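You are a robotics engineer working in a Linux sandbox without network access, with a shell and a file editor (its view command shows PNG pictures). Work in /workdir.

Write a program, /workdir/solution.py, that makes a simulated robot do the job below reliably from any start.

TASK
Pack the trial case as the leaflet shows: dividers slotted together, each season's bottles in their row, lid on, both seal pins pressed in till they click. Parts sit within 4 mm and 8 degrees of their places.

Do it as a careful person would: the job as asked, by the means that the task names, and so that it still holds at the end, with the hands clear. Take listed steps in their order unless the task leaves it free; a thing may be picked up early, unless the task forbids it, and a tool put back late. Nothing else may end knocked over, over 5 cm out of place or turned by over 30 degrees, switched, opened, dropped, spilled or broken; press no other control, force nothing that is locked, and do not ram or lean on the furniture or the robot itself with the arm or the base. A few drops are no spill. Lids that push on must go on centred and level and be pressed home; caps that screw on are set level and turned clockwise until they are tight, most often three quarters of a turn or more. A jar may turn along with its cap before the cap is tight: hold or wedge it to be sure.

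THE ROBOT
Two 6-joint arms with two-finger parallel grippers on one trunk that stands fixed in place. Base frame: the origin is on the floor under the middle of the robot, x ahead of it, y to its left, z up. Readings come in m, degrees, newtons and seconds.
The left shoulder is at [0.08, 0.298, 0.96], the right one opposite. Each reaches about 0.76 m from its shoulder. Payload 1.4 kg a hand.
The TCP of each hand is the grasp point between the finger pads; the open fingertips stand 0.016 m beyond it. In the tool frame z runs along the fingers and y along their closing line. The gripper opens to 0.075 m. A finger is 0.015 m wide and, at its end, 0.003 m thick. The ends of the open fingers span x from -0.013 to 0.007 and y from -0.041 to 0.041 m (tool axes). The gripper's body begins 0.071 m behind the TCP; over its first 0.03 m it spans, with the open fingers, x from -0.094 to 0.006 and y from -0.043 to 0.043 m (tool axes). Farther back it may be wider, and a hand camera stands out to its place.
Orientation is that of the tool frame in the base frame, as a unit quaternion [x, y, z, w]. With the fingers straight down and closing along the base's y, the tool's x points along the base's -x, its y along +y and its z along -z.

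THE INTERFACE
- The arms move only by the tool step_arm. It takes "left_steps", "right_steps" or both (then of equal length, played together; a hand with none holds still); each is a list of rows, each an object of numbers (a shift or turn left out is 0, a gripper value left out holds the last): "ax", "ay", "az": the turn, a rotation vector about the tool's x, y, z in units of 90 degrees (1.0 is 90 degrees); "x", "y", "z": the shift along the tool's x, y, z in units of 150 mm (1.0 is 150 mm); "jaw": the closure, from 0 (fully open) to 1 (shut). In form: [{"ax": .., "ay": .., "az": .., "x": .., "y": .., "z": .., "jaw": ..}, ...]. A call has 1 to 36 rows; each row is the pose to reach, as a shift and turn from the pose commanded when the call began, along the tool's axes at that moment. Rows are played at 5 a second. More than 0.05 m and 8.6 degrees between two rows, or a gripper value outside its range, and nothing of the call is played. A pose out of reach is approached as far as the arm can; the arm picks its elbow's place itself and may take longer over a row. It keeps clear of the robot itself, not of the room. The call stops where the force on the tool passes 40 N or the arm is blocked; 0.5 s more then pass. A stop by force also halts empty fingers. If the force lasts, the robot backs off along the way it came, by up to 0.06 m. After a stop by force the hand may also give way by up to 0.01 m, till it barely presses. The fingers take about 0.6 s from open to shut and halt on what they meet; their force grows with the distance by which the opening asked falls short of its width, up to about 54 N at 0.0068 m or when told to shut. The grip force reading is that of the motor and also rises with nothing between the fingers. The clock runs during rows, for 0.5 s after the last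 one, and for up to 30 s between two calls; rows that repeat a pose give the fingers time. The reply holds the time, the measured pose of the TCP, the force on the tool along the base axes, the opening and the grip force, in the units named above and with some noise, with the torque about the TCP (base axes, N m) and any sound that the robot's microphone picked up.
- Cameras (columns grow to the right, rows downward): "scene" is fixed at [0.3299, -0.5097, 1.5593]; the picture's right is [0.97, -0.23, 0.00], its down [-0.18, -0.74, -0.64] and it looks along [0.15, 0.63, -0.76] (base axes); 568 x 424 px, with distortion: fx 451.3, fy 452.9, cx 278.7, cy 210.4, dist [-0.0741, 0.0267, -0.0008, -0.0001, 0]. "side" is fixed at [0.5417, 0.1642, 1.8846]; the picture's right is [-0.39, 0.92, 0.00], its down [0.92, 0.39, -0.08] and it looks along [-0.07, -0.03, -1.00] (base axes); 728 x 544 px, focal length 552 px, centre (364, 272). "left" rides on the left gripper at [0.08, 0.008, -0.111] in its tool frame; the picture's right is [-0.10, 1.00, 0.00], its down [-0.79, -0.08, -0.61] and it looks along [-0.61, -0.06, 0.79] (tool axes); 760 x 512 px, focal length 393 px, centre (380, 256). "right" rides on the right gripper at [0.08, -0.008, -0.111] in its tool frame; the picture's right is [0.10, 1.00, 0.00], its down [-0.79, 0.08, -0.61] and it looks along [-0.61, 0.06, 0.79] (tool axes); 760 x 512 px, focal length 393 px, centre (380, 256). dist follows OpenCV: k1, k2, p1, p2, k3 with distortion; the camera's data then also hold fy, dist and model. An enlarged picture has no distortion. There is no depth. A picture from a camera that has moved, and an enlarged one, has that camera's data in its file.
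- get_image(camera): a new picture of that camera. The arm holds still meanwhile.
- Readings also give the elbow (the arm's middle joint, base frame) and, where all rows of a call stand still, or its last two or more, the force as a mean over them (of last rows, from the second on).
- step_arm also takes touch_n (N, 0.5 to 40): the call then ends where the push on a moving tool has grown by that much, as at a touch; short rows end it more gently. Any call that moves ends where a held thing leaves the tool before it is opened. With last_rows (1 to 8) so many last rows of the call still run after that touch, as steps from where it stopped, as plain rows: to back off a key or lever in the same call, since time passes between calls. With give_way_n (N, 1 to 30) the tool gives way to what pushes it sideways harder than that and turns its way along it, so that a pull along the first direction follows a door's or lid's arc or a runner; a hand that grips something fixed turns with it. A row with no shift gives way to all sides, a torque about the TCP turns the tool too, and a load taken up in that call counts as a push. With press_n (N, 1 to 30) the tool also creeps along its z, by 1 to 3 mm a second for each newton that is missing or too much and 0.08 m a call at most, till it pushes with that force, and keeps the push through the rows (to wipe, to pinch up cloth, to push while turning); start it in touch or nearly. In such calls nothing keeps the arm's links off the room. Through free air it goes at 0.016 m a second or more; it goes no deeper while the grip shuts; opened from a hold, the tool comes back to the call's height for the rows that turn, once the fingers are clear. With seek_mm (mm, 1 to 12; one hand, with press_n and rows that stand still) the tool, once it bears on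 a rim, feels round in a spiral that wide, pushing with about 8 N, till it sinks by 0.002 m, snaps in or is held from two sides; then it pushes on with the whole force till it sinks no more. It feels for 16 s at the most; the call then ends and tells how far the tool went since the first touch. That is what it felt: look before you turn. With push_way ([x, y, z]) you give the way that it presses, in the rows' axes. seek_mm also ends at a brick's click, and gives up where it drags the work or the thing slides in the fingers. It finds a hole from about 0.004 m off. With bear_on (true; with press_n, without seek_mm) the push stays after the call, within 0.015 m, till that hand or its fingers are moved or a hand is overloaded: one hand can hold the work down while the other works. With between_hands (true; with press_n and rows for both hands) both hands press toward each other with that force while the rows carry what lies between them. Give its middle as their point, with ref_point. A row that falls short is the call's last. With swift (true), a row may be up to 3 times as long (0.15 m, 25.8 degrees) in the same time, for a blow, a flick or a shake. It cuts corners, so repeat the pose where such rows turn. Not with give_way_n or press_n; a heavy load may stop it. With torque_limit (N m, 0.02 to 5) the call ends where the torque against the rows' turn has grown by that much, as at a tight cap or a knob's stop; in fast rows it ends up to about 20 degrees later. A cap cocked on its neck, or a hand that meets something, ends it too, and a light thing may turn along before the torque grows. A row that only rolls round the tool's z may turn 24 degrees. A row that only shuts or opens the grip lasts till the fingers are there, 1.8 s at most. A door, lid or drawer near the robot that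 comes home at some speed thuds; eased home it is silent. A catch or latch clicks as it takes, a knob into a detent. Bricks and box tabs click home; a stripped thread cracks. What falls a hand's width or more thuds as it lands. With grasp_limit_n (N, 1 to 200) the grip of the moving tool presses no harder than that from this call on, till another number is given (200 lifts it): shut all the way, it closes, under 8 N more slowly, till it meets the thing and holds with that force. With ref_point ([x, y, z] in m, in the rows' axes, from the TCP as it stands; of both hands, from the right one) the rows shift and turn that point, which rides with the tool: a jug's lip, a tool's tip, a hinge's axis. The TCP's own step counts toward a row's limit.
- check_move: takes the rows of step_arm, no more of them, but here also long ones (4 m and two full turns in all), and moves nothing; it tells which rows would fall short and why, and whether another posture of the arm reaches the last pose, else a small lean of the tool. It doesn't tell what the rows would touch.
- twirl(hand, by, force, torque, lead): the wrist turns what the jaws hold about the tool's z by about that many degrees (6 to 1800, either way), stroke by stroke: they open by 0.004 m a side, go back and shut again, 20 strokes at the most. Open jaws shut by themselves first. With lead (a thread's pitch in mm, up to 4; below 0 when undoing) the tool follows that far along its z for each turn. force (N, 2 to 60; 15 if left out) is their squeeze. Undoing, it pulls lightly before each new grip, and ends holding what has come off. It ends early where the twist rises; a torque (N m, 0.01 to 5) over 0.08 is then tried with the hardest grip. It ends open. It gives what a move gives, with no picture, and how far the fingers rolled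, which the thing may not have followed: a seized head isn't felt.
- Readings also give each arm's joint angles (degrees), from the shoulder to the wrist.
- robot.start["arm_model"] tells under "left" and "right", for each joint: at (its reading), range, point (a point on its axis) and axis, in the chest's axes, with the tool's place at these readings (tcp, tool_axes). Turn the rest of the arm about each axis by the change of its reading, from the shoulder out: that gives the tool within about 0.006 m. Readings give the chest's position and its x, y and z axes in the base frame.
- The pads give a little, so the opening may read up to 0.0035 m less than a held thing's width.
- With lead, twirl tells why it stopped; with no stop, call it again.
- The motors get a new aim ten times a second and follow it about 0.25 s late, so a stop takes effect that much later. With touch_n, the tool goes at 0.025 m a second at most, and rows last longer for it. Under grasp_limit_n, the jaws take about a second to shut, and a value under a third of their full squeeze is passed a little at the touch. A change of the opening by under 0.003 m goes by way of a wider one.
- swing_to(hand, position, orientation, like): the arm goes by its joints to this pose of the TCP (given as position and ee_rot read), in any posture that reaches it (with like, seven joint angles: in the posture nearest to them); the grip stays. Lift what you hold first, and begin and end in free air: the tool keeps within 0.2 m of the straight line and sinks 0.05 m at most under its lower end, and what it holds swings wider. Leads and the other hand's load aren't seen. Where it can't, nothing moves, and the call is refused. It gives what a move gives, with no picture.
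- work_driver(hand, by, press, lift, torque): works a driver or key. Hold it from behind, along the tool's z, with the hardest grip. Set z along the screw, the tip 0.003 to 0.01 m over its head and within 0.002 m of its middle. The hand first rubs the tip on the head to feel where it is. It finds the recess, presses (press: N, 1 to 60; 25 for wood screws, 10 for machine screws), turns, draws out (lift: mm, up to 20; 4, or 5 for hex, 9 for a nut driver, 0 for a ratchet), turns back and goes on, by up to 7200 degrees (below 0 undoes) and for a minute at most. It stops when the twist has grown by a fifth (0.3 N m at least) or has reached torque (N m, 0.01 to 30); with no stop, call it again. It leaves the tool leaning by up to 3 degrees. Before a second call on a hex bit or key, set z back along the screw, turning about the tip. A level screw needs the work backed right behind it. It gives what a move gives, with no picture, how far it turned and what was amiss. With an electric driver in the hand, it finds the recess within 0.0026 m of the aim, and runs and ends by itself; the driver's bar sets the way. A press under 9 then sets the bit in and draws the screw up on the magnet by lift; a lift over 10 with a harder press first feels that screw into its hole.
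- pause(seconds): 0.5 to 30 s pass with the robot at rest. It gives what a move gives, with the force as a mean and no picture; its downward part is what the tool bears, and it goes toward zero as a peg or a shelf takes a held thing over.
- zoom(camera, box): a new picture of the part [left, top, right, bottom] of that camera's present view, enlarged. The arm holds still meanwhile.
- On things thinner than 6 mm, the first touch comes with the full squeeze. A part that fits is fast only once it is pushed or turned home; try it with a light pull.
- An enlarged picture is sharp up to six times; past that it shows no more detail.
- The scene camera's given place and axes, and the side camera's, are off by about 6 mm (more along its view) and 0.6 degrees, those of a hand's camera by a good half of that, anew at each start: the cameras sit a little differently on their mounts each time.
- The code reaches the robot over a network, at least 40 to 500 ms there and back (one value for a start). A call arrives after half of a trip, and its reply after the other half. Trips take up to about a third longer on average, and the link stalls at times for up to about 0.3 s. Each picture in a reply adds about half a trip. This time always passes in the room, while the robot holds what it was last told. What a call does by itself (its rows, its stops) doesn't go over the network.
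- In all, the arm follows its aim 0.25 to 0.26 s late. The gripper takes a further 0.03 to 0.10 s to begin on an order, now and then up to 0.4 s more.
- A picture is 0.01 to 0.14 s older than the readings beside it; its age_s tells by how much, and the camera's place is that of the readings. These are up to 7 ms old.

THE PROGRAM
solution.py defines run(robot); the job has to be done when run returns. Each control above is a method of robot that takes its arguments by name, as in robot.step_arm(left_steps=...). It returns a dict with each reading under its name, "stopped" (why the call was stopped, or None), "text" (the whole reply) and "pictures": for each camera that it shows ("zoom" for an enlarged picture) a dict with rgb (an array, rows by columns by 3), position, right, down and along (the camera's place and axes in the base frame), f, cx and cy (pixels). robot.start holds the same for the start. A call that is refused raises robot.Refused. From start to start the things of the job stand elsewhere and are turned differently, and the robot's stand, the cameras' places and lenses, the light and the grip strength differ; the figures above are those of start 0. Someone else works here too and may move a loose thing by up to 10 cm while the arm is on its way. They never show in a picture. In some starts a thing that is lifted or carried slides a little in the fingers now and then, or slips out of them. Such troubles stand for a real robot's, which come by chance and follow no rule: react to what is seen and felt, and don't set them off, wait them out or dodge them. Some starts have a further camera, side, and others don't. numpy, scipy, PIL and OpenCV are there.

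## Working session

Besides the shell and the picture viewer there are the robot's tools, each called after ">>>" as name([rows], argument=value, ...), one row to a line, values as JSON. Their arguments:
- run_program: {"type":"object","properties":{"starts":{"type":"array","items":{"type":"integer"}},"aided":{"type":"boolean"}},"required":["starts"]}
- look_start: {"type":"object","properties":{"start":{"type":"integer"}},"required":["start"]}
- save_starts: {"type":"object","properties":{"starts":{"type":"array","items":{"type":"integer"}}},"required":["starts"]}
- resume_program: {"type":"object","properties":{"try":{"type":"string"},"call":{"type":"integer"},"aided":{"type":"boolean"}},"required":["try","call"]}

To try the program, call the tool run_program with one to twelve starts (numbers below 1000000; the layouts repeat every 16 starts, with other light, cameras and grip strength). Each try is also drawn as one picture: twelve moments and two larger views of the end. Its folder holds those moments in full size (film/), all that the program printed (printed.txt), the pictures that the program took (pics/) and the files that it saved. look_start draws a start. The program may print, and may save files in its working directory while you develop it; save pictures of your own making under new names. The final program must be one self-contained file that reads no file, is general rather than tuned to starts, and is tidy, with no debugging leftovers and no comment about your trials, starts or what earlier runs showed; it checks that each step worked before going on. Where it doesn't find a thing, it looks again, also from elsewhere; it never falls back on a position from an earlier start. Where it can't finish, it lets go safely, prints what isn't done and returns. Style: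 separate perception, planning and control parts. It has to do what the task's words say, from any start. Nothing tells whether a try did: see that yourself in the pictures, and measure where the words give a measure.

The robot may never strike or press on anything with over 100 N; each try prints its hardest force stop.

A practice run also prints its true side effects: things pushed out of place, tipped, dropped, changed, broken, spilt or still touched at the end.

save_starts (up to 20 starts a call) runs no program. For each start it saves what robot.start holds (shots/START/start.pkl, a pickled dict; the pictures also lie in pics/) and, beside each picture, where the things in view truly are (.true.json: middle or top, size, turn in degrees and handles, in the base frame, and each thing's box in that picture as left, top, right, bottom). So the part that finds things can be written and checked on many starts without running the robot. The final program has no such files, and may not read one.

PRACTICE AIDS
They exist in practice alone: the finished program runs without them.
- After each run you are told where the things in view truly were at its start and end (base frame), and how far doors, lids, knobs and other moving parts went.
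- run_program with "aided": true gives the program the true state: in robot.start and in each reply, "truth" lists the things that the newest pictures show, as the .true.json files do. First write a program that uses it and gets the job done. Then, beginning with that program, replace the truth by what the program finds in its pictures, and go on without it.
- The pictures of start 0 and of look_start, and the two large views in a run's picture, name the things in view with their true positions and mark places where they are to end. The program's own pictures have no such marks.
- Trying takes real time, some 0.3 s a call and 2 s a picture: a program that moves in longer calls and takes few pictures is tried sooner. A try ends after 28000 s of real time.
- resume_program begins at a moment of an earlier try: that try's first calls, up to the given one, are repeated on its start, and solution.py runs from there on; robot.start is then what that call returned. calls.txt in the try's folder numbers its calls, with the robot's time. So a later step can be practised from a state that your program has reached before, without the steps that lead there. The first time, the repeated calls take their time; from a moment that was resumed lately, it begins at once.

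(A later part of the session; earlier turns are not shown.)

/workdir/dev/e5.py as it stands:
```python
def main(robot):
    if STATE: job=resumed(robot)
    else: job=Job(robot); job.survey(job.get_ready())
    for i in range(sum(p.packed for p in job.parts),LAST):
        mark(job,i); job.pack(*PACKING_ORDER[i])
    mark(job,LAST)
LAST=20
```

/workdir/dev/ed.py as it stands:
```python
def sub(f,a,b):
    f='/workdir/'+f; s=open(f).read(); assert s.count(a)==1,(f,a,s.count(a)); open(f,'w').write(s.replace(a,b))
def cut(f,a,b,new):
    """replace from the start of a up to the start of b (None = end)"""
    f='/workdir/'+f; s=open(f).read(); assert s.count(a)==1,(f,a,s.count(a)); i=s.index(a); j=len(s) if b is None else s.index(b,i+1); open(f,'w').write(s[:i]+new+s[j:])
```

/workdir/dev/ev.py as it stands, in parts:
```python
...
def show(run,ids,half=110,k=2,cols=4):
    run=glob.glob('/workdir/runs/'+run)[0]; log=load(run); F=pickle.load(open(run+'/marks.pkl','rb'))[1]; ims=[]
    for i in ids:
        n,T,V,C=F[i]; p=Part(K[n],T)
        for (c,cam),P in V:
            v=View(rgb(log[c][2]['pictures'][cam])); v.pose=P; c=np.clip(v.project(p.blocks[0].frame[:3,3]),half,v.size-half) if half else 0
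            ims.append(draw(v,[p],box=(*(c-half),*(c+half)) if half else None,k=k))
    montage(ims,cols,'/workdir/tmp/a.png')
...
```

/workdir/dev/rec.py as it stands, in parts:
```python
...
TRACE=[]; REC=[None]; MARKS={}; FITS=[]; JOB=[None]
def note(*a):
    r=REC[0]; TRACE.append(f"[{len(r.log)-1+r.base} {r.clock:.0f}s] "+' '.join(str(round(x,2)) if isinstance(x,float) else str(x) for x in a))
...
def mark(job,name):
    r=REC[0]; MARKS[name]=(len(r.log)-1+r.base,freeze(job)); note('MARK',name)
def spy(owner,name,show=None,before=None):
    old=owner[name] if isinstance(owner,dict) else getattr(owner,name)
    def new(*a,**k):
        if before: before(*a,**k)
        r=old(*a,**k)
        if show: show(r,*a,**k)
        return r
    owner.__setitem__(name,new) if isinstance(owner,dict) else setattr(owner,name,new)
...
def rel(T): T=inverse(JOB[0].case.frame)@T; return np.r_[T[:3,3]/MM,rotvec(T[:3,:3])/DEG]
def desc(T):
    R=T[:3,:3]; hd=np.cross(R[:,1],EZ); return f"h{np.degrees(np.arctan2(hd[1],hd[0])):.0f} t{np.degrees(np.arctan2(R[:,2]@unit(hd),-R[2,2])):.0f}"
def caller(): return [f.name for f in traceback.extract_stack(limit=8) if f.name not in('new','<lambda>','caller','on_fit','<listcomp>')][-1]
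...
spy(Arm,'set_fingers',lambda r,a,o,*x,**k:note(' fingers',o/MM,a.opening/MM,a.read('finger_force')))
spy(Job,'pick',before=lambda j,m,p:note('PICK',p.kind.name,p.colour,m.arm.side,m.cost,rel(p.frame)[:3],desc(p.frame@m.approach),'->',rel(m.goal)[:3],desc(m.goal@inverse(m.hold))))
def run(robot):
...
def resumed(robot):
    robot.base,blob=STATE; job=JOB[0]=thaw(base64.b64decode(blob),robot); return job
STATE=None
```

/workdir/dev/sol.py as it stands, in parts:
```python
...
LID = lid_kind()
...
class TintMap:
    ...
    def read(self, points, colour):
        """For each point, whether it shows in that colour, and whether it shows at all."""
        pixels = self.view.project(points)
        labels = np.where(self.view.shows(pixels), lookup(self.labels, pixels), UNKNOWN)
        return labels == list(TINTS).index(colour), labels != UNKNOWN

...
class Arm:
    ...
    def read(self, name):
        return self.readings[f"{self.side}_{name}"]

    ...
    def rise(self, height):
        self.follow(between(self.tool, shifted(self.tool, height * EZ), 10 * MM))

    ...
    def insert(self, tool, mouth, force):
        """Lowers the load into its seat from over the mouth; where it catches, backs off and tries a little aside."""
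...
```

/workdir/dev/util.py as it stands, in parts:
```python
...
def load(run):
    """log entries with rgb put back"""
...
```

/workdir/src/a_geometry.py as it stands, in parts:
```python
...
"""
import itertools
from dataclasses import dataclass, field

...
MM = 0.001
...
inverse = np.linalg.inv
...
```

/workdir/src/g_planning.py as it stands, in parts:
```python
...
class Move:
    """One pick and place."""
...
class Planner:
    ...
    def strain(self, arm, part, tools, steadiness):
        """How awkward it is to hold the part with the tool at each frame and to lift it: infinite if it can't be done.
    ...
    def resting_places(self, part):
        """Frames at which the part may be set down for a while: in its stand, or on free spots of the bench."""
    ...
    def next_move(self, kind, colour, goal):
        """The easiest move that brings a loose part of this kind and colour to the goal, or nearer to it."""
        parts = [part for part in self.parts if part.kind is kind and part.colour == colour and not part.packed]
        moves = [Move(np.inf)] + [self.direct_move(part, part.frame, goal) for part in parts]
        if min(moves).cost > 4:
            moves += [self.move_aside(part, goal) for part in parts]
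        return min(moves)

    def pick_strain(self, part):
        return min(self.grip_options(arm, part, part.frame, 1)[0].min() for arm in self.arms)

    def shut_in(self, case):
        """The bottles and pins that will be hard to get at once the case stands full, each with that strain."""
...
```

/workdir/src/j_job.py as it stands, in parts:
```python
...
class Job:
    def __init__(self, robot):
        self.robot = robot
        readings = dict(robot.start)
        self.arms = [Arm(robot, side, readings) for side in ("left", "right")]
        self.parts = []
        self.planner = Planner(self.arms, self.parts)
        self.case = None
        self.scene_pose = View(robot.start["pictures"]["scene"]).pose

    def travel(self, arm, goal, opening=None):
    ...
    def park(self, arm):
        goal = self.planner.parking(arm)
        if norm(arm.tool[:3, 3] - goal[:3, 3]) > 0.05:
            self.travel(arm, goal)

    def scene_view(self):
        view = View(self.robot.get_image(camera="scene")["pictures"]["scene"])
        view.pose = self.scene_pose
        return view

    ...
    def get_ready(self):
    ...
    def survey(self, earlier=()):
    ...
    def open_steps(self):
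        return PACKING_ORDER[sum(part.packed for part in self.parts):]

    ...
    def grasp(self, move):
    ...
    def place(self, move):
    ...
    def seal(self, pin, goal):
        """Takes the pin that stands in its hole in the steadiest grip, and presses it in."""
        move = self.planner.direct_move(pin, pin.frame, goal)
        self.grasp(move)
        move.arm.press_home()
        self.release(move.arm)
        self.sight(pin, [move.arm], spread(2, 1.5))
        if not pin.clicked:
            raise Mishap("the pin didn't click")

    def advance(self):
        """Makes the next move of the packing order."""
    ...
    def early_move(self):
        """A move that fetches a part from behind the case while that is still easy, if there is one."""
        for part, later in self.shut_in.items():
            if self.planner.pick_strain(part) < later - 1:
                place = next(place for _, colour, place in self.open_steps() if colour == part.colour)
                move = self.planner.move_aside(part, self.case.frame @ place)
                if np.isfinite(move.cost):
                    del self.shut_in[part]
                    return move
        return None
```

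```bash
cd /workdir && cat > tmp/p1.py <<'E'
import sys; sys.path.insert(0,'dev')
from ed import *
sub('src/a_geometry.py','import itertools\n','import collections\nimport itertools\n')
sub('src/j_job.py','''        self.case = None
''','''        self.case = None
        self.shut_in = {}
''')
sub('src/j_job.py','''        self.grasp(move)
        move.arm.rise(30 * MM)
''','''        self.grasp(move)
        self.shut_in.pop(move.part, None)
        move.arm.rise(30 * MM)
''')
sub('src/j_job.py','''                    del self.shut_in[part]
''','')
sub('src/g_planning.py','''        if min(moves).cost > 4:
''','''        if min(moves).cost > (12 if kind is LID else 4):
''')
sub('src/g_planning.py','''    def pick_strain(self, part):
''','''    def way_out(self, arm):
        """A move that frees the hand of its load at a resting place."""
        part = arm.load
        goals = np.concatenate([rest @ part.kind.symmetries for rest in self.resting_places(part)])
        costs = self.strain(arm, part, goals @ inverse(arm.hold), 1)
        return Move(costs.min(), part, arm, hold=arm.hold, goal=goals[costs.argmin()], final=False)

    def pick_strain(self, part):
''')
open('src/j_job.py','a').write('''
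    def recover(self, mishap):
        """Frees the hands, and looks over the bench again if a part has gone astray."""
        for arm in self.arms:
            if arm.load:
                arm.rise(arm.load.kind.rise)
                self.place(self.planner.way_out(arm))
        if isinstance(mishap, Missing):
            for arm in self.arms:
                self.park(arm)
            self.survey()

    def pack(self):
        """Works through the packing order, and tries again after mishaps till too many come in one step."""
        failures, mishap = collections.Counter(), None
        while self.open_steps():
            try:
                if mishap:
                    self.recover(mishap)
                mishap = None
                self.advance()
            except Mishap as trouble:
                mishap = trouble
                failures[len(self.open_steps())] += 1
                if max(failures.values()) > 3:
                    raise
''')
sub('dev/rec.py',"spy(Job,'pick',before=lambda j,m,p:note('PICK',p.kind.name,p.colour,m.arm.side,m.cost,rel(p.frame)[:3],desc(p.frame@m.approach),'->',rel(m.goal)[:3],desc(m.goal@inverse(m.hold))))",
"spy(Job,'grasp',before=lambda j,m:note('PICK',m.part.kind.name,m.part.colour,m.arm.side,m.cost,rel(m.part.frame)[:3],desc(m.part.frame@m.approach),'->',rel(m.goal)[:3],desc(m.goal@inverse(m.hold)),'' if m.final else 'ASIDE'))\n"
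"spy(Job,'advance',before=lambda j:mark(j,len(MARKS)))\n"
"spy(Job,'recover',before=lambda j,m:mark(j,len(MARKS)))\n"
"spy(Job,'sight',lambda r,j,p,*a,**k:note('SIGHT',caller(),p.kind.name,rel(p.frame)))\n"
"spy(Arm,'lower',lambda r,a,*x:note('LOWER',r/MM,'push',a.push))\n"
"spy(Arm,'play',lambda r,a,*x,**k:caller()=='press_home' and note(' press',rel(a.tool)[:3],a.push,np.array(a.read('wrist_force'))))")
open('dev/e5.py','w').write('''def main(robot):
    if STATE: job=resumed(robot)
    else: job=Job(robot); job.survey(job.get_ready())
    try: job.pack()
    finally: print('packed',20-len(job.open_steps()),'mishaps',sum('MISHAP' in t for t in TRACE))
    for arm in job.arms: job.park(arm)
    job.scene_view()
''')
E
python3 tmp/p1.py && dev/build.sh dev/rec.py dev/e5.py && python3 -c "import solution"
```

```text
(no output)
```

>>> run_program(starts=[4,0,2,8,1,6], aided=true)

```text
start 4: the program ran to its end; ended at 1149 s after 646 calls; force stops 0; side effects: none; picture: runs/013_start4/film.png
truly, at the start (base frame, m): long divider middle [0.393, 0.44, 0.774], turned -90.0 degrees; long divider middle [0.429, 0.44, 0.774], turned -90.0 degrees; short divider middle [0.285, 0.44, 0.774], turned -90.0 degrees; short divider middle [0.321, 0.44, 0.774], turned -90.0 degrees; short divider middle [0.357, 0.44, 0.774], turned -90.0 degrees; spring feed bottle middle [0.501, -0.064, 0.789], turned -108.0 degrees; spring feed bottle middle [0.282, -0.165, 0.789], turned 119.0 degrees; spring feed bottle middle [0.453, -0.186, 0.789], turned -89.0 degrees; summer feed bottle middle [0.574, -0.051, 0.789], turned -27.0 degrees; summer feed bottle middle [0.269, -0.356, 0.789], turned -157.0 degrees; summer feed bottle middle [0.386, -0.136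, 0.789], turned -166.0 degrees; autumn feed bottle middle [0.373, -0.216, 0.789], turned -167.0 degrees; autumn feed bottle middle [0.455, -0.28, 0.789], turned 156.0 degrees; autumn feed bottle middle [0.288, -0.06, 0.789], turned 118.0 degrees; winter feed bottle middle [0.549, 0.062, 0.789], turned 34.0 degrees; winter feed bottle middle [0.628, -0.199, 0.789], turned 102.0 degrees
truly, at the end (base frame, m): long divider middle [0.453, 0.15, 0.772], turned 90.0 degrees; long divider middle [0.407, 0.15, 0.772], turned 90.0 degrees; short divider middle [0.43, 0.104, 0.772], turned 180.0 degrees; short divider middle [0.43, 0.15, 0.772], turned -180.0 degrees; short divider middle [0.43, 0.196, 0.772], turned -180.0 degrees; spring feed bottle middle [0.428, 0.219, 0.793], turned -92.0 degrees; spring feed bottle middle [0.477, 0.219, 0.793], turned 165.0 degrees; spring feed bottle middle [0.385, 0.219, 0.793], turned -60.0 degrees; summer feed bottle middle [0.431, 0.173, 0.793], turned -11.0 degrees; summer feed bottle middle [0.385, 0.175, 0.793], turned -36.0 degrees; summer feed bottle middle [0.476, 0.172, 0.793], turned 165.0 degrees; autumn feed bottle middle [0.385, 0.129, 0.793], turned -143.0 degrees; autumn feed bottle middle [0.431, 0.128, 0.793], turned -159.0 degrees; autumn feed bottle middle [0.477, 0.127, 0.793], turned 108.0 degrees; winter feed bottle middle [0.385, 0.08, 0.793], turned 4.0 degrees; winter feed bottle middle [0.432, 0.082, 0.793], turned 133.0 degrees
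packed 19 mishaps 7
~~~~~~~~^^
  File "solution.py", line 1667, in pack
    self.advance()
    ~~~~~~~~~~~~^^
  File "solution.py", line 1717, in new
    r=old(*a,**k)
  File "solution.py", line 1626, in advance
    raise Missing(f"there is no {kind.name} within reach")
<run_path>.Missing: there is no pin within reach

start 0: the program ran to its end; ended at 1255 s after 709 calls; force stops 0; side effects: none; picture: runs/013_start0/film.png
truly, at the start (base frame, m): long divider middle [0.493, 0.49, 0.774], turned -90.0 degrees; long divider middle [0.529, 0.49, 0.774], turned -90.0 degrees; short divider middle [0.385, 0.49, 0.774], turned -90.0 degrees; short divider middle [0.421, 0.49, 0.774], turned -90.0 degrees; short divider middle [0.457, 0.49, 0.774], turned -90.0 degrees; spring feed bottle middle [0.698, 0.146, 0.789], turned 110.0 degrees; spring feed bottle middle [0.347, -0.034, 0.789], turned 94.0 degrees; spring feed bottle middle [0.413, 0.107, 0.789], turned -147.0 degrees; summer feed bottle middle [0.6, -0.257, 0.789], turned 162.0 degrees; summer feed bottle middle [0.51, -0.019, 0.789], turned -108.0 degrees; summer feed bottle middle [0.333, -0.167, 0.789], turned -94.0 degrees; autumn feed bottle middle [0.464, -0.163, 0.789], turned -9.0 degrees; autumn feed bottle middle [0.409, 0.002, 0.789], turned 98.0 degrees; autumn feed bottle middle [0.628, 0.01, 0.789], turned -15.0 degrees; winter feed bottle middle [0.576, -0.141, 0.789], turned -46.0 degrees; winter feed bottle middle [0.337, 0.099, 0.789], turned -119.0 degrees
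truly, at the end (base frame, m): long divider middle [0.554, 0.199, 0.772], turned 90.0 degrees; long divider middle [0.508, 0.199, 0.772], turned 90.0 degrees; short divider middle [0.531, 0.154, 0.772], turned -180.0 degrees; short divider middle [0.531, 0.2, 0.772], turned -180.0 degrees; short divider middle [0.531, 0.246, 0.772], turned -180.0 degrees; spring feed bottle middle [0.578, 0.269, 0.793], turned 125.0 degrees; spring feed bottle middle [0.485, 0.267, 0.793], turned 140.0 degrees; spring feed bottle middle [0.533, 0.268, 0.793], turned -118.0 degrees; summer feed bottle middle [0.486, 0.224, 0.793], turned -138.0 degrees; summer feed bottle middle [0.533, 0.223, 0.793], turned -33.0 degrees; summer feed bottle middle [0.578, 0.223, 0.793], turned -34.0 degrees; autumn feed bottle middle [0.533, 0.178, 0.793], turned 81.0 degrees; autumn feed bottle middle [0.578, 0.176, 0.793], turned 128.0 degrees; autumn feed bottle middle [0.487, 0.178, 0.793], turned 0.0 degrees; winter feed bottle middle [0.486, 0.132, 0.793], turned -15.0 degrees; winter feed bottle middle [0.578, 0.129, 0.793], turned -90.0 degrees
packed 20 mishaps 1

start 2: the program ran to its end; ended at 1190 s after 606 calls; force stops 0; side effects: none; picture: runs/013_start2/film.png
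truly, at the start (base frame, m): long divider middle [0.443, 0.44, 0.774], turned -90.0 degrees; long divider middle [0.479, 0.44, 0.774], turned -90.0 degrees; short divider middle [0.335, 0.44, 0.774], turned -90.0 degrees; short divider middle [0.371, 0.44, 0.774], turned -90.0 degrees; short divider middle [0.407, 0.44, 0.774], turned -90.0 degrees; spring feed bottle middle [0.572, -0.158, 0.789], turned 140.0 degrees; spring feed bottle middle [0.48, -0.069, 0.789], turned -33.0 degrees; spring feed bottle middle [0.503, -0.242, 0.789], turned -35.0 degrees; summer feed bottle middle [0.348, -0.21, 0.789], turned 43.0 degrees; summer feed bottle middle [0.403, -0.061, 0.789], turned -158.0 degrees; summer feed bottle middle [0.498, -0.384, 0.789], turned -126.0 degrees; autumn feed bottle middle [0.603, 0.017, 0.789], turned -63.0 degrees; autumn feed bottle middle [0.588, -0.08, 0.789], turned -100.0 degrees; autumn feed bottle middle [0.32, 0.031, 0.789], turned 177.0 degrees; winter feed bottle middle [0.439, -0.142, 0.789], turned 10.0 degrees; winter feed bottle middle [0.617, -0.236, 0.789], turned 149.0 degrees
truly, at the end (base frame, m): long divider middle [0.504, 0.15, 0.772], turned 90.0 degrees; long divider middle [0.458, 0.151, 0.772], turned 90.0 degrees; short divider middle [0.48, 0.104, 0.772], turned 180.0 degrees; short divider middle [0.481, 0.151, 0.772], turned 180.0 degrees; short divider middle [0.481, 0.196, 0.772], turned 180.0 degrees; spring feed bottle middle [0.482, 0.22, 0.793], turned 169.0 degrees; spring feed bottle middle [0.528, 0.218, 0.793], turned 11.0 degrees; spring feed bottle middle [0.434, 0.221, 0.793], turned -5.0 degrees; summer feed bottle middle [0.482, 0.173, 0.793], turned 147.0 degrees; summer feed bottle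 middle [0.528, 0.172, 0.793], turned -173.0 degrees; summer feed bottle middle [0.434, 0.172, 0.793], turned -51.0 degrees; autumn feed bottle middle [0.436, 0.129, 0.793], turned -34.0 degrees; autumn feed bottle middle [0.482, 0.129, 0.793], turned -101.0 degrees; autumn feed bottle middle [0.528, 0.126, 0.793], turned 161.0 degrees; winter feed bottle middle [0.528, 0.083, 0.793], turned 54.0 degrees; winter feed bottle middle [0.436, 0.083, 0.793], turned -167.0 degrees
packed 20 mishaps 0

start 8: the program ran to its end; ended at 976 s after 576 calls; force stops 0; side effects: none; picture: runs/013_start8/film.png
truly, at the start (base frame, m): long divider middle [0.443, 0.49, 0.774], turned -90.0 degrees; long divider middle [0.479, 0.49, 0.774], turned -90.0 degrees; short divider middle [0.335, 0.49, 0.774], turned -90.0 degrees; short divider middle [0.371, 0.49, 0.774], turned -90.0 degrees; short divider middle [0.407, 0.49, 0.774], turned -90.0 degrees; spring feed bottle middle [0.381, 0.004, 0.789], turned 144.0 degrees; spring feed bottle middle [0.503, -0.003, 0.789], turned -106.0 degrees; spring feed bottle middle [0.637, 0.127, 0.789], turned 164.0 degrees; summer feed bottle middle [0.644, 0.021, 0.789], turned -84.0 degrees; summer feed bottle middle [0.288, 0.164, 0.789], turned 54.0 degrees; summer feed bottle middle [0.33, -0.257, 0.789], turned -73.0 degrees; autumn feed bottle middle [0.473, -0.238, 0.789], turned 78.0 degrees; autumn feed bottle middle [0.392, -0.178, 0.789], turned -82.0 degrees; autumn feed bottle middle [0.661, -0.148, 0.789], turned -12.0 degrees; winter feed bottle middle [0.338, 0.095, 0.789], turned -17.0 degrees; winter feed bottle middle [0.548, -0.11, 0.789], turned 103.0 degrees
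truly, at the end (base frame, m): long divider middle [0.504, 0.2, 0.772], turned 90.0 degrees; long divider middle [0.458, 0.2, 0.772], turned 90.0 degrees; short divider middle [0.481, 0.154, 0.772], turned 180.0 degrees; short divider middle [0.481, 0.2, 0.772], turned 180.0 degrees; short divider middle [0.481, 0.246, 0.772], turned 180.0 degrees; spring feed bottle middle [0.528, 0.267, 0.793], turned -171.0 degrees; spring feed bottle middle [0.483, 0.269, 0.793], turned -61.0 degrees; spring feed bottle middle [0.437, 0.267, 0.793], turned -165.0 degrees; summer feed bottle middle [0.436, 0.223, 0.793], turned -39.0 degrees; summer feed bottle middle [0.527, 0.223, 0.793], turned -6.0 degrees; summer feed bottle middle [0.482, 0.222, 0.793], turned 32.0 degrees; autumn feed bottle middle [0.482, 0.179, 0.793], turned 109.0 degrees; autumn feed bottle middle [0.528, 0.177, 0.793], turned 23.0 degrees; autumn feed bottle middle [0.437, 0.177, 0.793], turned 35.0 degrees; winter feed bottle middle [0.525, 0.131, 0.793], turned -46.0 degrees; winter feed bottle middle [0.437, 0.133, 0.793], turned 119.0 degrees
packed 20 mishaps 0

start 1: the program ran to its end; ended at 1245 s after 701 calls; force stops 0; side effects: none; picture: runs/013_start1/film.png
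truly, at the start (base frame, m): long divider middle [0.393, 0.54, 0.774], turned -90.0 degrees; long divider middle [0.429, 0.54, 0.774], turned -90.0 degrees; short divider middle [0.285, 0.54, 0.774], turned -90.0 degrees; short divider middle [0.321, 0.54, 0.774], turned -90.0 degrees; short divider middle [0.357, 0.54, 0.774], turned -90.0 degrees; spring feed bottle middle [0.575, -0.063, 0.789], turned 94.0 degrees; spring feed bottle middle [0.373, -0.059, 0.789], turned -84.0 degrees; spring feed bottle middle [0.442, -0.272, 0.789], turned 157.0 degrees; summer feed bottle middle [0.549, -0.127, 0.789], turned -77.0 degrees; summer feed bottle middle [0.551, 0.05, 0.789], turned 57.0 degrees; summer feed bottle middle [0.27, -0.232, 0.789], turned 90.0 degrees; autumn feed bottle middle [0.237, -0.001, 0.789], turned 98.0 degrees; autumn feed bottle middle [0.464, -0.12, 0.789], turned 80.0 degrees; autumn feed bottle middle [0.264, 0.132, 0.789], turned -160.0 degrees; winter feed bottle middle [0.498, -0.053, 0.789], turned 166.0 degrees; winter feed bottle middle [0.403, 0.057, 0.789], turned 149.0 degrees
truly, at the end (base frame, m): long divider middle [0.454, 0.249, 0.772], turned 90.0 degrees; long divider middle [0.408, 0.249, 0.772], turned 90.0 degrees; short divider middle [0.431, 0.204, 0.772], turned 180.0 degrees; short divider middle [0.431, 0.249, 0.772], turned 180.0 degrees; short divider middle [0.431, 0.295, 0.772], turned 180.0 degrees; spring feed bottle middle [0.433, 0.317, 0.793], turned 125.0 degrees; spring feed bottle middle [0.477, 0.318, 0.793], turned -37.0 degrees; spring feed bottle middle [0.387, 0.318, 0.793], turned -170.0 degrees; summer feed bottle middle [0.384, 0.274, 0.793], turned -31.0 degrees; summer feed bottle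 middle [0.478, 0.273, 0.793], turned 148.0 degrees; summer feed bottle middle [0.432, 0.273, 0.793], turned -148.0 degrees; autumn feed bottle middle [0.478, 0.226, 0.793], turned 84.0 degrees; autumn feed bottle middle [0.387, 0.227, 0.793], turned 171.0 degrees; autumn feed bottle middle [0.431, 0.227, 0.793], turned 171.0 degrees; winter feed bottle middle [0.386, 0.182, 0.793], turned -178.0 degrees; winter feed bottle middle [0.43, 0.18, 0.793], turned 136.0 degrees
packed 19 mishaps 6
~~~~~~~~^^
  File "solution.py", line 1667, in pack
    self.advance()
    ~~~~~~~~~~~~^^
  File "solution.py", line 1717, in new
    r=old(*a,**k)
  File "solution.py", line 1626, in advance
    raise Missing(f"there is no {kind.name} within reach")
<run_path>.Missing: there is no pin within reach

start 6: the program ran to its end; ended at 1195 s after 748 calls; force stops 0; side effects: none; picture: runs/013_start6/film.png
truly, at the start (base frame, m): long divider middle [0.493, 0.39, 0.774], turned -90.0 degrees; long divider middle [0.529, 0.39, 0.774], turned -90.0 degrees; short divider middle [0.385, 0.39, 0.774], turned -90.0 degrees; short divider middle [0.421, 0.39, 0.774], turned -90.0 degrees; short divider middle [0.457, 0.39, 0.774], turned -90.0 degrees; spring feed bottle middle [0.678, -0.373, 0.789], turned -10.0 degrees; spring feed bottle middle [0.437, -0.169, 0.789], turned -113.0 degrees; spring feed bottle middle [0.409, 0.27, 0.789], turned 164.0 degrees; summer feed bottle middle [0.488, -0.255, 0.789], turned 6.0 degrees; summer feed bottle middle [0.667, -0.161, 0.789], turned -23.0 degrees; summer feed bottle middle [0.416, -0.247, 0.789], turned 43.0 degrees; autumn feed bottle middle [0.594, -0.081, 0.789], turned -78.0 degrees; autumn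 feed bottle middle [0.426, -0.316, 0.789], turned -95.0 degrees; autumn feed bottle middle [0.366, -0.025, 0.789], turned -83.0 degrees; winter feed bottle middle [0.55, -0.177, 0.789], turned 51.0 degrees; winter feed bottle middle [0.358, -0.133, 0.789], turned -70.0 degrees
truly, at the end (base frame, m): long divider middle [0.554, 0.099, 0.772], turned 90.0 degrees; long divider middle [0.508, 0.099, 0.772], turned 90.0 degrees; short divider middle [0.53, 0.053, 0.772], turned 180.0 degrees; short divider middle [0.531, 0.099, 0.772], turned 180.0 degrees; short divider middle [0.531, 0.146, 0.772], turned 180.0 degrees; spring feed bottle middle [0.487, 0.17, 0.793], turned 21.0 degrees; spring feed bottle middle [0.53, 0.167, 0.793], turned -66.0 degrees; spring feed bottle middle [0.578, 0.167, 0.793], turned 149.0 degrees; summer feed bottle middle [0.577, 0.123, 0.793], turned 52.0 degrees; summer feed bottle middle [0.532, 0.123, 0.793], turned -7.0 degrees; summer feed bottle middle [0.486, 0.124, 0.793], turned 74.0 degrees; autumn feed bottle middle [0.532, 0.078, 0.793], turned -62.0 degrees; autumn feed bottle middle [0.486, 0.078, 0.793], turned -49.0 degrees; autumn feed bottle middle [0.575, 0.075, 0.793], turned -38.0 degrees; winter feed bottle middle [0.578, 0.031, 0.793], turned 82.0 degrees; winter feed bottle middle [0.486, 0.032, 0.793], turned -69.0 degrees
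packed 19 mishaps 7
~~~~~~~~^^
  File "solution.py", line 1667, in pack
    self.advance()
    ~~~~~~~~~~~~^^
  File "solution.py", line 1717, in new
    r=old(*a,**k)
  File "solution.py", line 1626, in advance
    raise Missing(f"there is no {kind.name} within reach")
<run_path>.Missing: there is no pin within reach
```

```bash
cd /workdir && cp -r src bak/src_0300 && for s in 4 0 1 6; do echo == $s; grep -E "MISHAP|STOP|SOUND|real" runs/013_start$s/trace.txt | cut -c1-170; done
```

```text
== 4
[319 575s] STOP stopped in row 8 (left hand): the held thing left the tool; the commanded pose is now the measured one
[319 575s] MISHAP the bottle left the fingers
[392 713s] MISHAP the bottle left the fingers
[393 714s] STOP stopped in row 2 (right hand): the held thing left the tool; the commanded pose is now the measured one
[393 714s] MISHAP the left arm stopped in row 2 (right hand): the held thing left the tool; the commanded pose is now the measured one
[538 940s] SOUND snap
[566 981s] MISHAP the pin doesn't show where it should be
[606 1066s] MISHAP the pin doesn't show where it should be
[627 1108s] MISHAP there is no pin within reach
[646 1148s] MISHAP there is no pin within reach
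[646 1148s] real 1547.96 cpu 140.47
== 0
[168 307s] MISHAP the long divider doesn't go in
[668 1177s] SOUND snap
[703 1242s] SOUND snap
[709 1255s] real 1708.46 cpu 107.91
== 1
[168 296s] MISHAP the long divider doesn't go in
[327 558s] STOP stopped in row 7 (left hand): the held thing left the tool; the commanded pose is now the measured one
[327 558s] MISHAP the bottle left the fingers
[638 1129s] SOUND snap
[642 1133s] MISHAP there is no pin within reach
[663 1177s] MISHAP there is no pin within reach
[682 1211s] MISHAP there is no pin within reach
[701 1244s] MISHAP there is no pin within reach
[701 1244s] real 1630.78 cpu 123.2
== 6
[53 131s] MISHAP the pin doesn't show where it should be
[195 351s] MISHAP the long divider doesn't go in
[638 1004s] MISHAP there is no pin within reach
[685 1089s] SOUND snap
[689 1094s] MISHAP there is no pin within reach
[710 1133s] MISHAP there is no pin within reach
[729 1164s] MISHAP there is no pin within reach
[748 1195s] MISHAP there is no pin within reach
[748 1195s] real 1606.49 cpu 122.12
```

View /workdir/runs/013_start8/film.png

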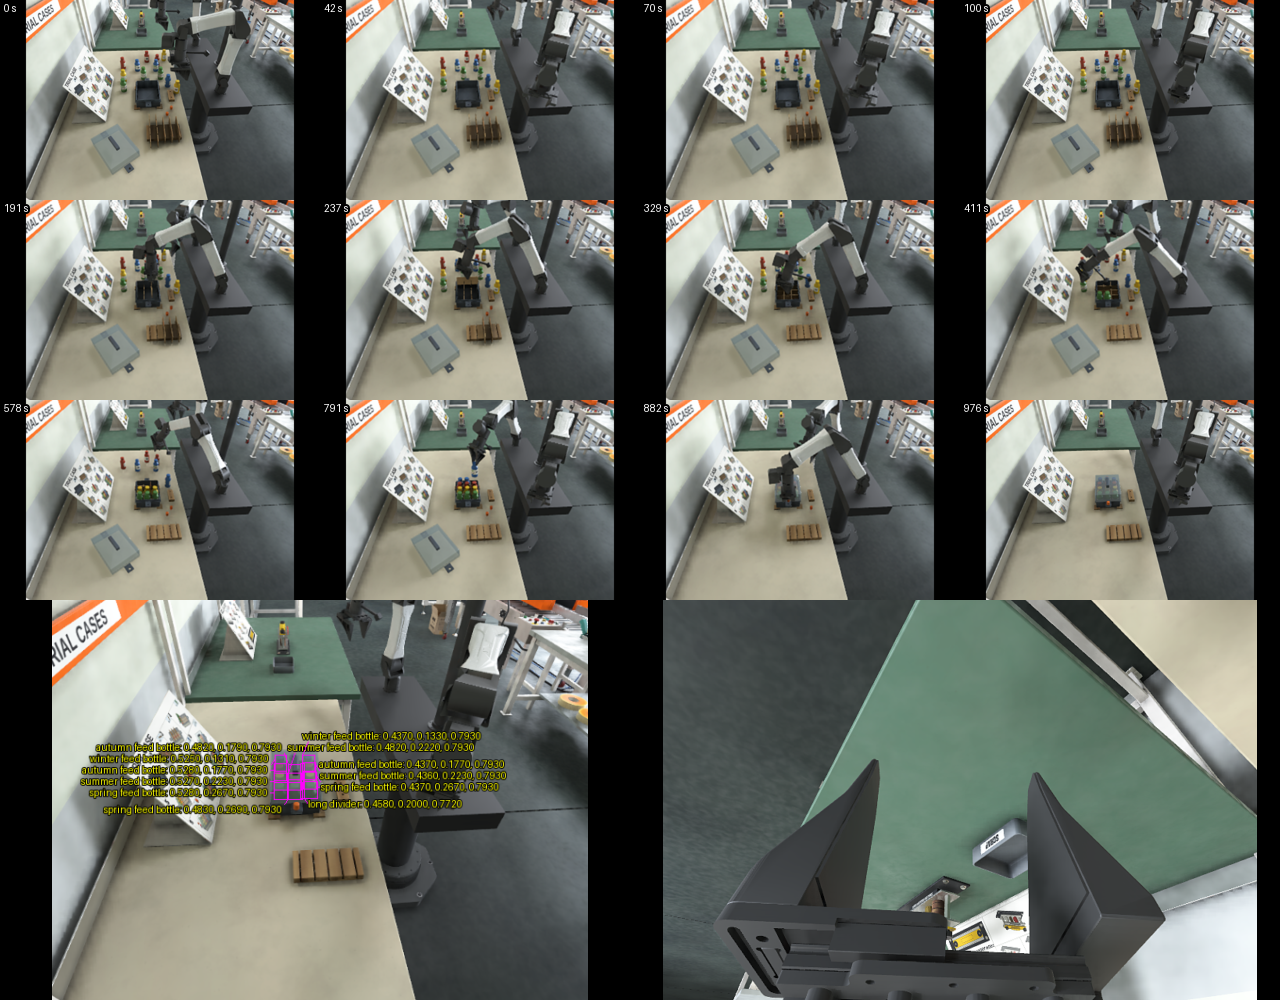

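```bash
cd /workdir && cat > dev/tr.sh <<'E'
#!/bin/bash
# tr.sh run from to [regex to drop]
awk -v a=$2 -v b=$3 '{n=substr($1,2)+0; if(n>=a&&n<=b) print}' /workdir/runs/$1/trace.txt | grep -vE "${4:-^$}" | sed -E 's/ +/ /g; s/\[ /[/g; s/ \]/]/g; s/ [0-9]+s\]/]/' | cut -c1-200
E
chmod +x dev/tr.sh; dev/tr.sh 013_start0 60 130 "go settle"; grep -E "PICK|LOWER" runs/013_start0/trace.txt | sed -E 's/ +/ /g' | head -40
```

```text
[60] fingers 0.0 24.8 53.8
[64] cam left [-0.6 -0.7 -0.4 -0.1 0.1 -0.3] sup 0.87 n 173
[65] cam right [-1.4 -1.3 -0.4 -0.2 0.3 0.1] sup 0.84 n 285
[65] fit 2 locate bottle [3.6 -0.3 -1.9 -0.3 -2.7 0.4] sup 0.86 n 85 at [-97.6 166.9 108.9 2.5 -1.2 -75.2]
[65] fit 3 locate bottle [0.3 0.1 1.4 -0.2 0.3 0.2] sup 0.88 n 94 at [-97.8 167. 109.2 -0.1 0.6 -75.2]
[65] SIGHT place bottle [-97.2 167. 109.1 1.6 -0.3 -75.3]
[69] go lower left miss [0. 0.2 2.4 0.1 -0.2 -0.1] lag [-5.9 -1.5 -6.1] F [0.1 0.1 -0.2] 
[70] go lower left miss [-0.8 0.2 0.3 0.2 -0.2 -0.] lag [-6.6 -1.2 -5.9] F [-0.6 0.2 -0.9] 
[71] go lower left miss [0.9 0.2 -0.4 0. -0.1 -0.1] lag [-5.6 -1. -6.4] F [-0.7 0.2 -0.2] 
[72] go lower left miss [0.4 0.9 0.1 -0. 0.2 0.] lag [-5.1 -0.1 -6.4] F [-0.3 -0.5 -0.6] 
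[73] go lower left miss [1.8 0.1 3.3 0.1 -0.7 0.1] lag [-3.1 0.1 -3.4] F [-0.3 -0.6 0.8] 
[74] go lower left miss [1.9 0.3 3.1 0.1 -1. 0.1] lag [-1.1 0.4 -0.5] F [-1.1 0.3 -0.1] 
[74] LOWER -0.93 push 1.1
[75] fingers 39.0 38.9 0.1
[77] cam left [-0.2 1.4 1.3 -0.1 0.2 -0.4] sup 0.68 n 396
[78] cam right [-0.5 -0.3 -0.2 -0.1 0.1 0.] sup 0.85 n 283
[78] fit 4 locate bottle [-0.5 1.3 1.4 0.5 -0.9 0.] sup 0.89 n 75 at [-92.4 169.5 0.6 1.8 -1.3 -75.1]
[78] fit 5 locate bottle [-1.1 -0.6 2.3 0.3 1.2 0.] sup 0.93 n 136 at [-94.3 167.6 1.5 0.3 0.4 -75.1]
[78] SIGHT place bottle [-93.5 169.2 0.1 0.6 -0.1 -75.1]
[78] MARK 1
[78] PICK long divider None left 1.9 [-40.9 291.2 6.] h91 t20 -> [23. 0. 4.2] h-90 t20 
[80] cam left [0. 0. 0. 0. 0. 0.] sup 0.00 n 0
[80] fit 6 locate long divider [3.9 -16.1 -1.7 0.1 -0.1 -0.2] sup 0.86 n 156 at [-37. 275.2 4.3 0.1 -0.1 0.2]
[80] SIGHT grasp long divider [-37.2 275.4 4.4 0.1 -0.1 0.2]
[85] fingers 0.0 2.2 54.6
[90] cam left [-0.5 0.6 0.1 0.2 0. 0.1] sup 0.82 n 424
[91] cam right [-0.5 0.1 0. 0.1 0.1 0.1] sup 0.81 n 655
[91] fit 7 locate long divider [1.2 2. 1. 2.5 -1.2 -1.3] sup 0.72 n 90 at [23.9 0.7 79.2 -4.1 -2.2 -179.5]
[91] fit 8 locate long divider [-12.2 0.2 6.1 1.1 2.8 -0.3] sup 0.90 n 215 at [23.3 -10. 76.9 -1.6 4. -179.9]
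[91] SIGHT place long divider [23.9 -8.4 76.2 -4. 4.4 -179.4]
[95] go lower left miss [0.6 -0.7 6.6 -0.5 -0.5 -0.1] lag [1. -1.3 4.2] F [3.1 0.2 1.6] 
[96] go lower left miss [0.8 -1.5 10.9 -0.9 -0.9 -0.2] lag [1.7 -2.7 14.9] F [-2.3 0.3 2.8] 
[97] go lower left miss [0.9 1. 3.5 -0.5 -0.4 0.1] lag [2.6 -1.7 18.3] F [-1.3 1.2 3.5] 
[98] go lower left miss [0.9 3.5 -2. 0.2 0.3 0.6] lag [3.4 1.8 16.3] F [-8.4 3.4 3.8] 
[99] go lower left miss [1.5 2.1 6.5 -0. -0.2 0.5] lag [4.8 3.8 22.6] F [-8.1 3.7 6.1] 
[99] LOWER 22.67 push 6.17
[102] go lower left miss [2.3 -0.6 9.7 -0.6 -0.8 -0.1] lag [1.9 -0.7 7.8] F [0.8 0.8 3.5] 
[103] go lower left miss [2.1 -0.2 9.4 -1.1 -0.9 0.1] lag [4. -0.9 17.] F [0.2 2.2 5.1] 
[104] go lower left miss [2.1 0.2 6. -0.9 -0.4 0.4] lag [6. -0.7 22.9] F [-2.2 2.1 6.8] 
[104] LOWER 10.51 push 6.2
[107] go lower left miss [0.8 0.5 11. -0.8 -0.4 0.2] lag [0.7 1.2 9.2] F [1.2 0.9 3.6] 
[108] go lower left miss [1. 0.6 13. -0.7 -0.4 0.3] lag [1.6 1.8 22.1] F [-2.1 1.5 6.6] 
[108] LOWER 10.79 push 5.99
[112] go lower left miss [1.1 -0.1 11.3 -0.4 -0.5 -0.1] lag [2.7 2.6 8.] F [3.4 1. 3.6] 
[113] go lower left miss [1.4 0.1 13.3 -0.3 -0.4 -0.] lag [4. 2.7 21.1] F [-1.3 2.4 7.] 
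[113] LOWER 10.81 push 5.75
[120] go lower left miss [2. -1.4 9.7 -0.2 -0.6 0.] lag [1.8 -0.6 10.] F [0.8 1. 3.] 
[121] go lower left miss [2.1 -1.4 11.4 -1. -0.6 -0.] lag [3.9 -2. 21.3] F [-2.9 1.6 6.1] 
[122] go lower left miss [2.2 -1.3 13.6 -0.8 -0.9 -0.] lag [6. -3.2 34.6] F [1. 0.8 10.9] 
[122] LOWER 10.51 push 9.4
[126] go lower left miss [1.9 -0.4 11.2 -0.1 -0.3 0.1] lag [0.6 1.2 12.6] F [-4.2 0.6 2.7] 
[127] go lower left miss [2.1 -0.6 11.7 -0.7 -0.5 -0.] lag [2.6 0.6 24.2] F [-7.4 0.5 6.5] 
[127] LOWER 10.62 push 6.56
[51 104s] PICK bottle green left 2.83 [167.3 -53.7 -0. ] h-15 t55 -> [-96. 167.5 0. ] h15 t55 ASIDE
[74 174s] LOWER -0.93 push 1.1
[78 177s] PICK long divider None left 1.9 [-40.9 291.2 6. ] h91 t20 -> [23. 0. 4.2] h-90 t20 
[99 223s] LOWER 22.67 push 6.17
[104 229s] LOWER 10.51 push 6.2
[108 234s] LOWER 10.79 push 5.99
[113 241s] LOWER 10.81 push 5.75
[122 252s] LOWER 10.51 push 9.4
[127 258s] LOWER 10.62 push 6.56
[133 265s] LOWER 10.74 push 6.82
[141 275s] LOWER 10.65 push 7.1
[149 284s] LOWER 10.84 push 6.46
[157 294s] LOWER 10.72 push 6.72
[162 300s] LOWER 10.83 push 6.92
[167 306s] LOWER 10.84 push 6.55
[180 330s] LOWER 2.62 push 4.55
[184 334s] PICK long divider None left 2.16 [-38.8 290.4 9.4] h90 t25 -> [23. 0. 4.2] h-90 t25 
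[205 369s] LOWER -0.06 push 1.92
[209 372s] PICK long divider None left 1.25 [ -4.9 291.5 6. ] h91 t25 -> [-23. 0. 4.2] h-90 t25 
[226 407s] LOWER -0.38 push 1.55
[230 410s] PICK short divider None left 1.08 [-148.9 290.4 6. ] h91 t20 -> [ 0. -46. 4.2] h0 t20 
[251 455s] LOWER -0.04 push 2.26
[255 458s] PICK short divider None left 1.11 [-112.9 290.7 6. ] h91 t20 -> [0. 0. 4.2] h0 t20 
[271 487s] LOWER 0.05 push 1.44
[275 490s] PICK short divider None left 1.15 [-76.9 291. 6. ] h91 t20 -> [ 0. 46. 4.2] h0 t20 
[292 521s] LOWER 0.16 push 1.54
[296 524s] PICK bottle green left 0.47 [-93.5 169.2 0.1] h15 t30 -> [46. 69. 4.2] h0 t30 
[314 553s] LOWER -0.67 push 1.62
[318 556s] PICK bottle green left 0.23 [-116.7 -92.9 0. ] h-30 t25 -> [ 0. 69. 4.2] h0 t25 
[338 595s] LOWER -0.63 push 2.02
[342 598s] PICK bottle green left 0.14 [-183.2 -236.6 0. ] h-45 t20 -> [-46. 69. 4.2] h0 t20 
[364 641s] LOWER -0.07 push 1.4
[368 644s] PICK bottle yellow left 1.35 [-196.9 -366.6 0. ] h-60 t35 -> [46. 23. 4.2] h0 t35 
[387 684s] LOWER -0.7 push 1.93
[391 688s] PICK bottle yellow left 1.2 [ -19.4 -218.9 0. ] h-30 t35 -> [ 0. 23. 4.2] h45 t35 
[410 726s] LOWER 0.46 push 1.72
[414 730s] PICK bottle yellow right 3.49 [ 65.4 -458.3 0. ] h0 t60 -> [-46. 23. 4.2] h60 t60 
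[438 774s] LOWER -0.56 push 1.36
[442 777s] PICK bottle red left 1.39 [-122.1 -196.4 0. ] h-30 t35 -> [ 46. -23. 4.2] h0 t35 
[461 816s] LOWER -0.52 push 1.56
```

```bash
cd /workdir/dev && export OMP_NUM_THREADS=1 && python3 - <<'E'
from ed import *
sub('dev/ev.py',"""        g=re.search(rf'fit {i} (\\S+).*(sup \\S+ n \\d+)',tr); d=re.findall(r'PICK.*(left|right).*(h\\S+ t\\S+) ->.*(h\\S+ t\\S+)',tr[:g.start()])[-1]
        yield i,n[:5],g[1],d[0],d[1 if g[1]=='pick' else 2],(m-q)/MM,g[2]""",
"""        g=re.search(rf'fit {i} (\\S+).*(sup \\S+ n \\d+)',tr); d=re.findall(r'PICK.*(left|right).*(h\\S+ t\\S+) ->.*(h\\S+ t\\S+)',tr[:g.start()])[-1]
        c=re.search(r'SIGHT (\\S+)|MISHAP',tr[g.start():])[1]
        if c=='place': c='held' if re.findall(r'fingers (\\S+)',tr[:g.start()])[-1]=='0.0' else 'check'
        yield i,n[:5],c,'own' if d[0]==V[0][0][1] else 'obs',d[1 if c=='grasp' else 2],(m-q)/MM,g[2]""")
E
python3 ev.py '013_start*' | grep -E "long|short" | grep -v check | awk '{printf "%s; ", $0; if (NR%3==0) print ""}' | sed -E 's/ +/ /g'; python3 -c "
from ev import *
show('013_start0',[6,7,8],half=0,k=1,cols=2)"
```

```text
6 long grasp own h91 t20 [ -0.1 -14.9 -1.7] sup 0.86 n 156; 7 long held own h-90 t20 [ 1.2 12.4 2.2] sup 0.72 n 90; 8 long held obs h-90 t20 [-0.2 -0.3 -0.1] sup 0.90 n 215; 
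9 long held own h-90 t20 [ -1.6 -9.7 -20.4] sup 0.64 n 83; 10 long held obs h-90 t20 [-1.5 -1.4 0.4] sup 0.84 n 152; 13 long grasp own h90 t25 [-0.2 -5.6 4.6] sup 0.87 n 164; 
14 long held own h-90 t25 [0.5 0.5 8.7] sup 0.86 n 86; 15 long held obs h-90 t25 [-1.7 -0.8 1. ] sup 0.92 n 236; 18 long grasp own h91 t25 [-0.6 -1.8 0.2] sup 0.78 n 165; 
19 long held own h-90 t25 [-0.8 0.1 1.9] sup 0.81 n 86; 20 long held obs h-90 t25 [-1.6 -0.5 0.4] sup 0.88 n 219; 23 short grasp own h91 t20 [0.4 0.6 1.6] sup 0.85 n 114; 
24 short held own h0 t20 [-1.9 1. 2.4] sup 0.88 n 86; 25 short held obs h0 t20 [-1.3 -0.4 0.6] sup 0.91 n 187; 28 short grasp own h91 t20 [-0.3 -0.7 1.3] sup 0.89 n 112; 
29 short held own h0 t20 [-2.2 1.6 2.7] sup 0.85 n 84; 30 short held obs h0 t20 [-1.8 0.2 0.6] sup 0.96 n 187; 33 short grasp own h91 t20 [-1.3 -0.6 1.2] sup 0.85 n 116; 
34 short held own h0 t20 [-1.7 0.4 2.5] sup 0.87 n 84; 35 short held obs h0 t20 [-0.9 -0.7 1.2] sup 0.96 n 189; 1 long grasp own h91 t10 [-0. 2.4 1.7] sup 0.82 n 136; 
2 long held own h-89 t10 [-0.2 -0. -0.6] sup 0.94 n 88; 3 long held obs h-89 t10 [-1.4 -1.2 0.6] sup 0.91 n 239; 6 long grasp own h91 t10 [-0. 11.8 -0.4] sup 0.74 n 154; 
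7 long held own h-89 t10 [ 2.3 -9. 1.7] sup 0.93 n 89; 8 long held obs h-89 t10 [-1.6 -2.2 1.7] sup 0.93 n 228; 9 long held own h-89 t10 [-0.6 -1.2 4.1] sup 0.88 n 83; 
10 long held obs h-89 t10 [ 0.7 -2.6 0.5] sup 0.88 n 85; 13 long grasp own h91 t10 [0.7 1.1 1. ] sup 0.77 n 137; 14 long held own h-89 t10 [1.5 2.2 1.9] sup 0.90 n 88; 
15 long held obs h-89 t10 [-0.4 -1.4 1.5] sup 0.93 n 239; 18 short grasp own h91 t20 [0.3 2.6 1.5] sup 0.79 n 115; 19 short held own h1 t20 [-0.1 1.4 1.5] sup 0.83 n 90; 
20 short held obs h1 t20 [ 0.5 0.4 -0.2] sup 0.96 n 189; 23 short grasp own h91 t20 [-0.1 1.5 1.6] sup 0.81 n 115; 24 short held own h1 t20 [-0.2 0.9 2.2] sup 0.84 n 90; 
25 short held obs h1 t20 [0.6 0.5 0.4] sup 0.97 n 188; 28 short grasp own h91 t20 [0. 0.8 1.2] sup 0.82 n 115; 29 short held own h1 t20 [-0.9 1. 1.8] sup 0.85 n 91; 
30 short held obs h1 t20 [-0.3 0.7 -0.6] sup 0.96 n 174; 1 long grasp own h90 t15 [ 2.2 0.4 -1. ] sup 0.94 n 183; 2 long held own h-91 t15 [0.1 0.8 0.3] sup 0.84 n 94; 
3 long held obs h-91 t15 [-0.2 -0.5 0. ] sup 0.79 n 219; 6 long grasp own h90 t15 [ 0. 2.5 -0.7] sup 0.86 n 145; 7 long held own h-91 t15 [ 1.7 3.4 11.3] sup 0.85 n 80; 
8 long held obs h-91 t15 [-0.7 -1. 0.8] sup 0.93 n 242; 11 short grasp own h90 t20 [0.1 0.4 1.7] sup 0.93 n 127; 12 short held own h-1 t20 [-0.2 0.6 4.2] sup 0.88 n 95; 
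13 short held obs h-1 t20 [ 0.4 -0.2 0.2] sup 0.94 n 188; 16 short grasp own h90 t20 [-0.9 0.4 1.3] sup 0.90 n 129; 17 short held own h-1 t20 [-1.1 0.4 3. ] sup 0.88 n 96; 
18 short held obs h-1 t20 [-0.6 -0.5 -0.2] sup 0.96 n 189; 21 short grasp own h90 t20 [-1.5 1.1 1.3] sup 0.95 n 124; 22 short held own h-1 t20 [-0.3 0.4 3.2] sup 0.89 n 95; 
23 short held obs h-1 t20 [ 0.1 -0.2 0.1] sup 0.96 n 173; 1 long grasp own h90 t15 [-1.5 -5.7 -0.3] sup 0.90 n 127; 2 long held own h-90 t15 [ 0.8 9.1 12.7] sup 0.86 n 72; 
3 long held obs h-90 t15 [-1. -0.1 -0.2] sup 0.90 n 222; 6 long grasp own h90 t15 [-1.6 -2.5 0.5] sup 0.88 n 128; 7 long held own h-90 t15 [ 0.5 7.9 11.9] sup 0.85 n 75; 
8 long held obs h-90 t15 [-1.1 -0.9 1. ] sup 0.95 n 236; 11 short grasp own h90 t20 [-2.1 2. 1.3] sup 0.86 n 117; 12 short held own h0 t20 [0.4 1.1 3.5] sup 0.93 n 82; 
13 short held obs h0 t20 [ 0.9 1.2 -1.3] sup 0.88 n 175; 16 short grasp own h90 t20 [-2.4 4.5 1.5] sup 0.88 n 117; 17 short held own h0 t20 [0.1 0.4 1.8] sup 0.86 n 81; 
18 short held obs h0 t20 [ 0.8 -0.4 -0.3] sup 0.96 n 174; 21 short grasp own h90 t25 [-2.3 3.6 1.4] sup 0.92 n 113; 22 short held own h0 t25 [-0.2 0.3 1.3] sup 0.91 n 84; 
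23 short held obs h0 t25 [ 0.4 0.7 -1.1] sup 0.95 n 172; 2 long grasp own h91 t25 [-0.4 -1.8 0.2] sup 0.82 n 158; 3 long held own h-89 t25 [-0.4 0. 0.8] sup 0.87 n 82; 
4 long held obs h-89 t25 [-0.1 -0.7 0.1] sup 0.96 n 222; 7 long grasp own h91 t15 [-0.1 5.4 0.1] sup 0.74 n 174; 8 long held own h-89 t15 [ 0.8 -12.5 1.3] sup 0.88 n 61; 
9 long held obs h-89 t15 [-2. -1.9 2.1] sup 0.93 n 224; 10 long held own h-89 t15 [ 0.1 13.6 2.8] sup 0.79 n 93; 11 long held obs h-89 t15 [ 0.2 1.9 -1.1] sup 0.00 n 0; 
14 long grasp own h90 t15 [1.6 5. 1.6] sup 0.85 n 159; 15 long held own h-89 t15 [-0. -0.1 3.6] sup 0.90 n 78; 16 long held obs h-89 t15 [-2.3 -3.3 4.2] sup 0.82 n 227; 
19 short grasp own h91 t20 [0.5 1.8 2.1] sup 0.88 n 117; 20 short held own h1 t20 [-0.4 0.9 3. ] sup 0.77 n 79; 21 short held obs h1 t20 [ 0.8 -0.2 0.5] sup 0.94 n 189; 
24 short grasp own h91 t20 [-0.8 1.1 1.8] sup 0.86 n 111; 25 short held own h1 t20 [-2. 0.6 3.7] sup 0.86 n 79; 26 short held obs h1 t20 [-1. -0.6 0.1] sup 0.97 n 190; 
29 short grasp own h91 t20 [-1.9 1.1 1.4] sup 0.86 n 111; 30 short held own h1 t20 [-1.8 0.7 3.2] sup 0.86 n 79; 31 short held obs h1 t20 [-0.4 -0.1 0.4] sup 0.97 n 189; 
1 long grasp own h90 t15 [-0. 3.1 1.1] sup 0.95 n 128; 2 long held own h-90 t15 [0.4 0.6 7.7] sup 0.94 n 75; 3 long held obs h-90 t15 [-0.4 -0.8 -0. ] sup 0.93 n 230; 
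6 long grasp own h90 t10 [-0.7 4.7 3.6] sup 0.95 n 175; 7 long held own h-90 t10 [0.6 4.8 4.3] sup 0.94 n 77; 8 long held obs h-90 t10 [-0.6 -1.1 0.2] sup 0.89 n 228; 
11 short grasp own h90 t20 [-0.8 2.8 2.7] sup 0.94 n 116; 12 short held own h0 t20 [-0.4 0. 0.8] sup 0.93 n 83; 13 short held obs h0 t20 [ 0.4 -0. -0.2] sup 0.96 n 190; 
16 short grasp own h90 t20 [-1.4 2.6 1.1] sup 0.88 n 114; 17 short held own h0 t20 [-1.1 -0.6 -0.6] sup 0.94 n 83; 18 short held obs h0 t20 [-0.6 -0.4 0.1] sup 0.96 n 187; 
21 short grasp own h90 t20 [-2.3 2.5 2.7] sup 0.96 n 118; 22 short held own h0 t20 [-1.8 -0.5 0.4] sup 0.91 n 83; 23 short held obs h0 t20 [-0.7 0.5 -0.5] sup 0.97 n 189; 
```

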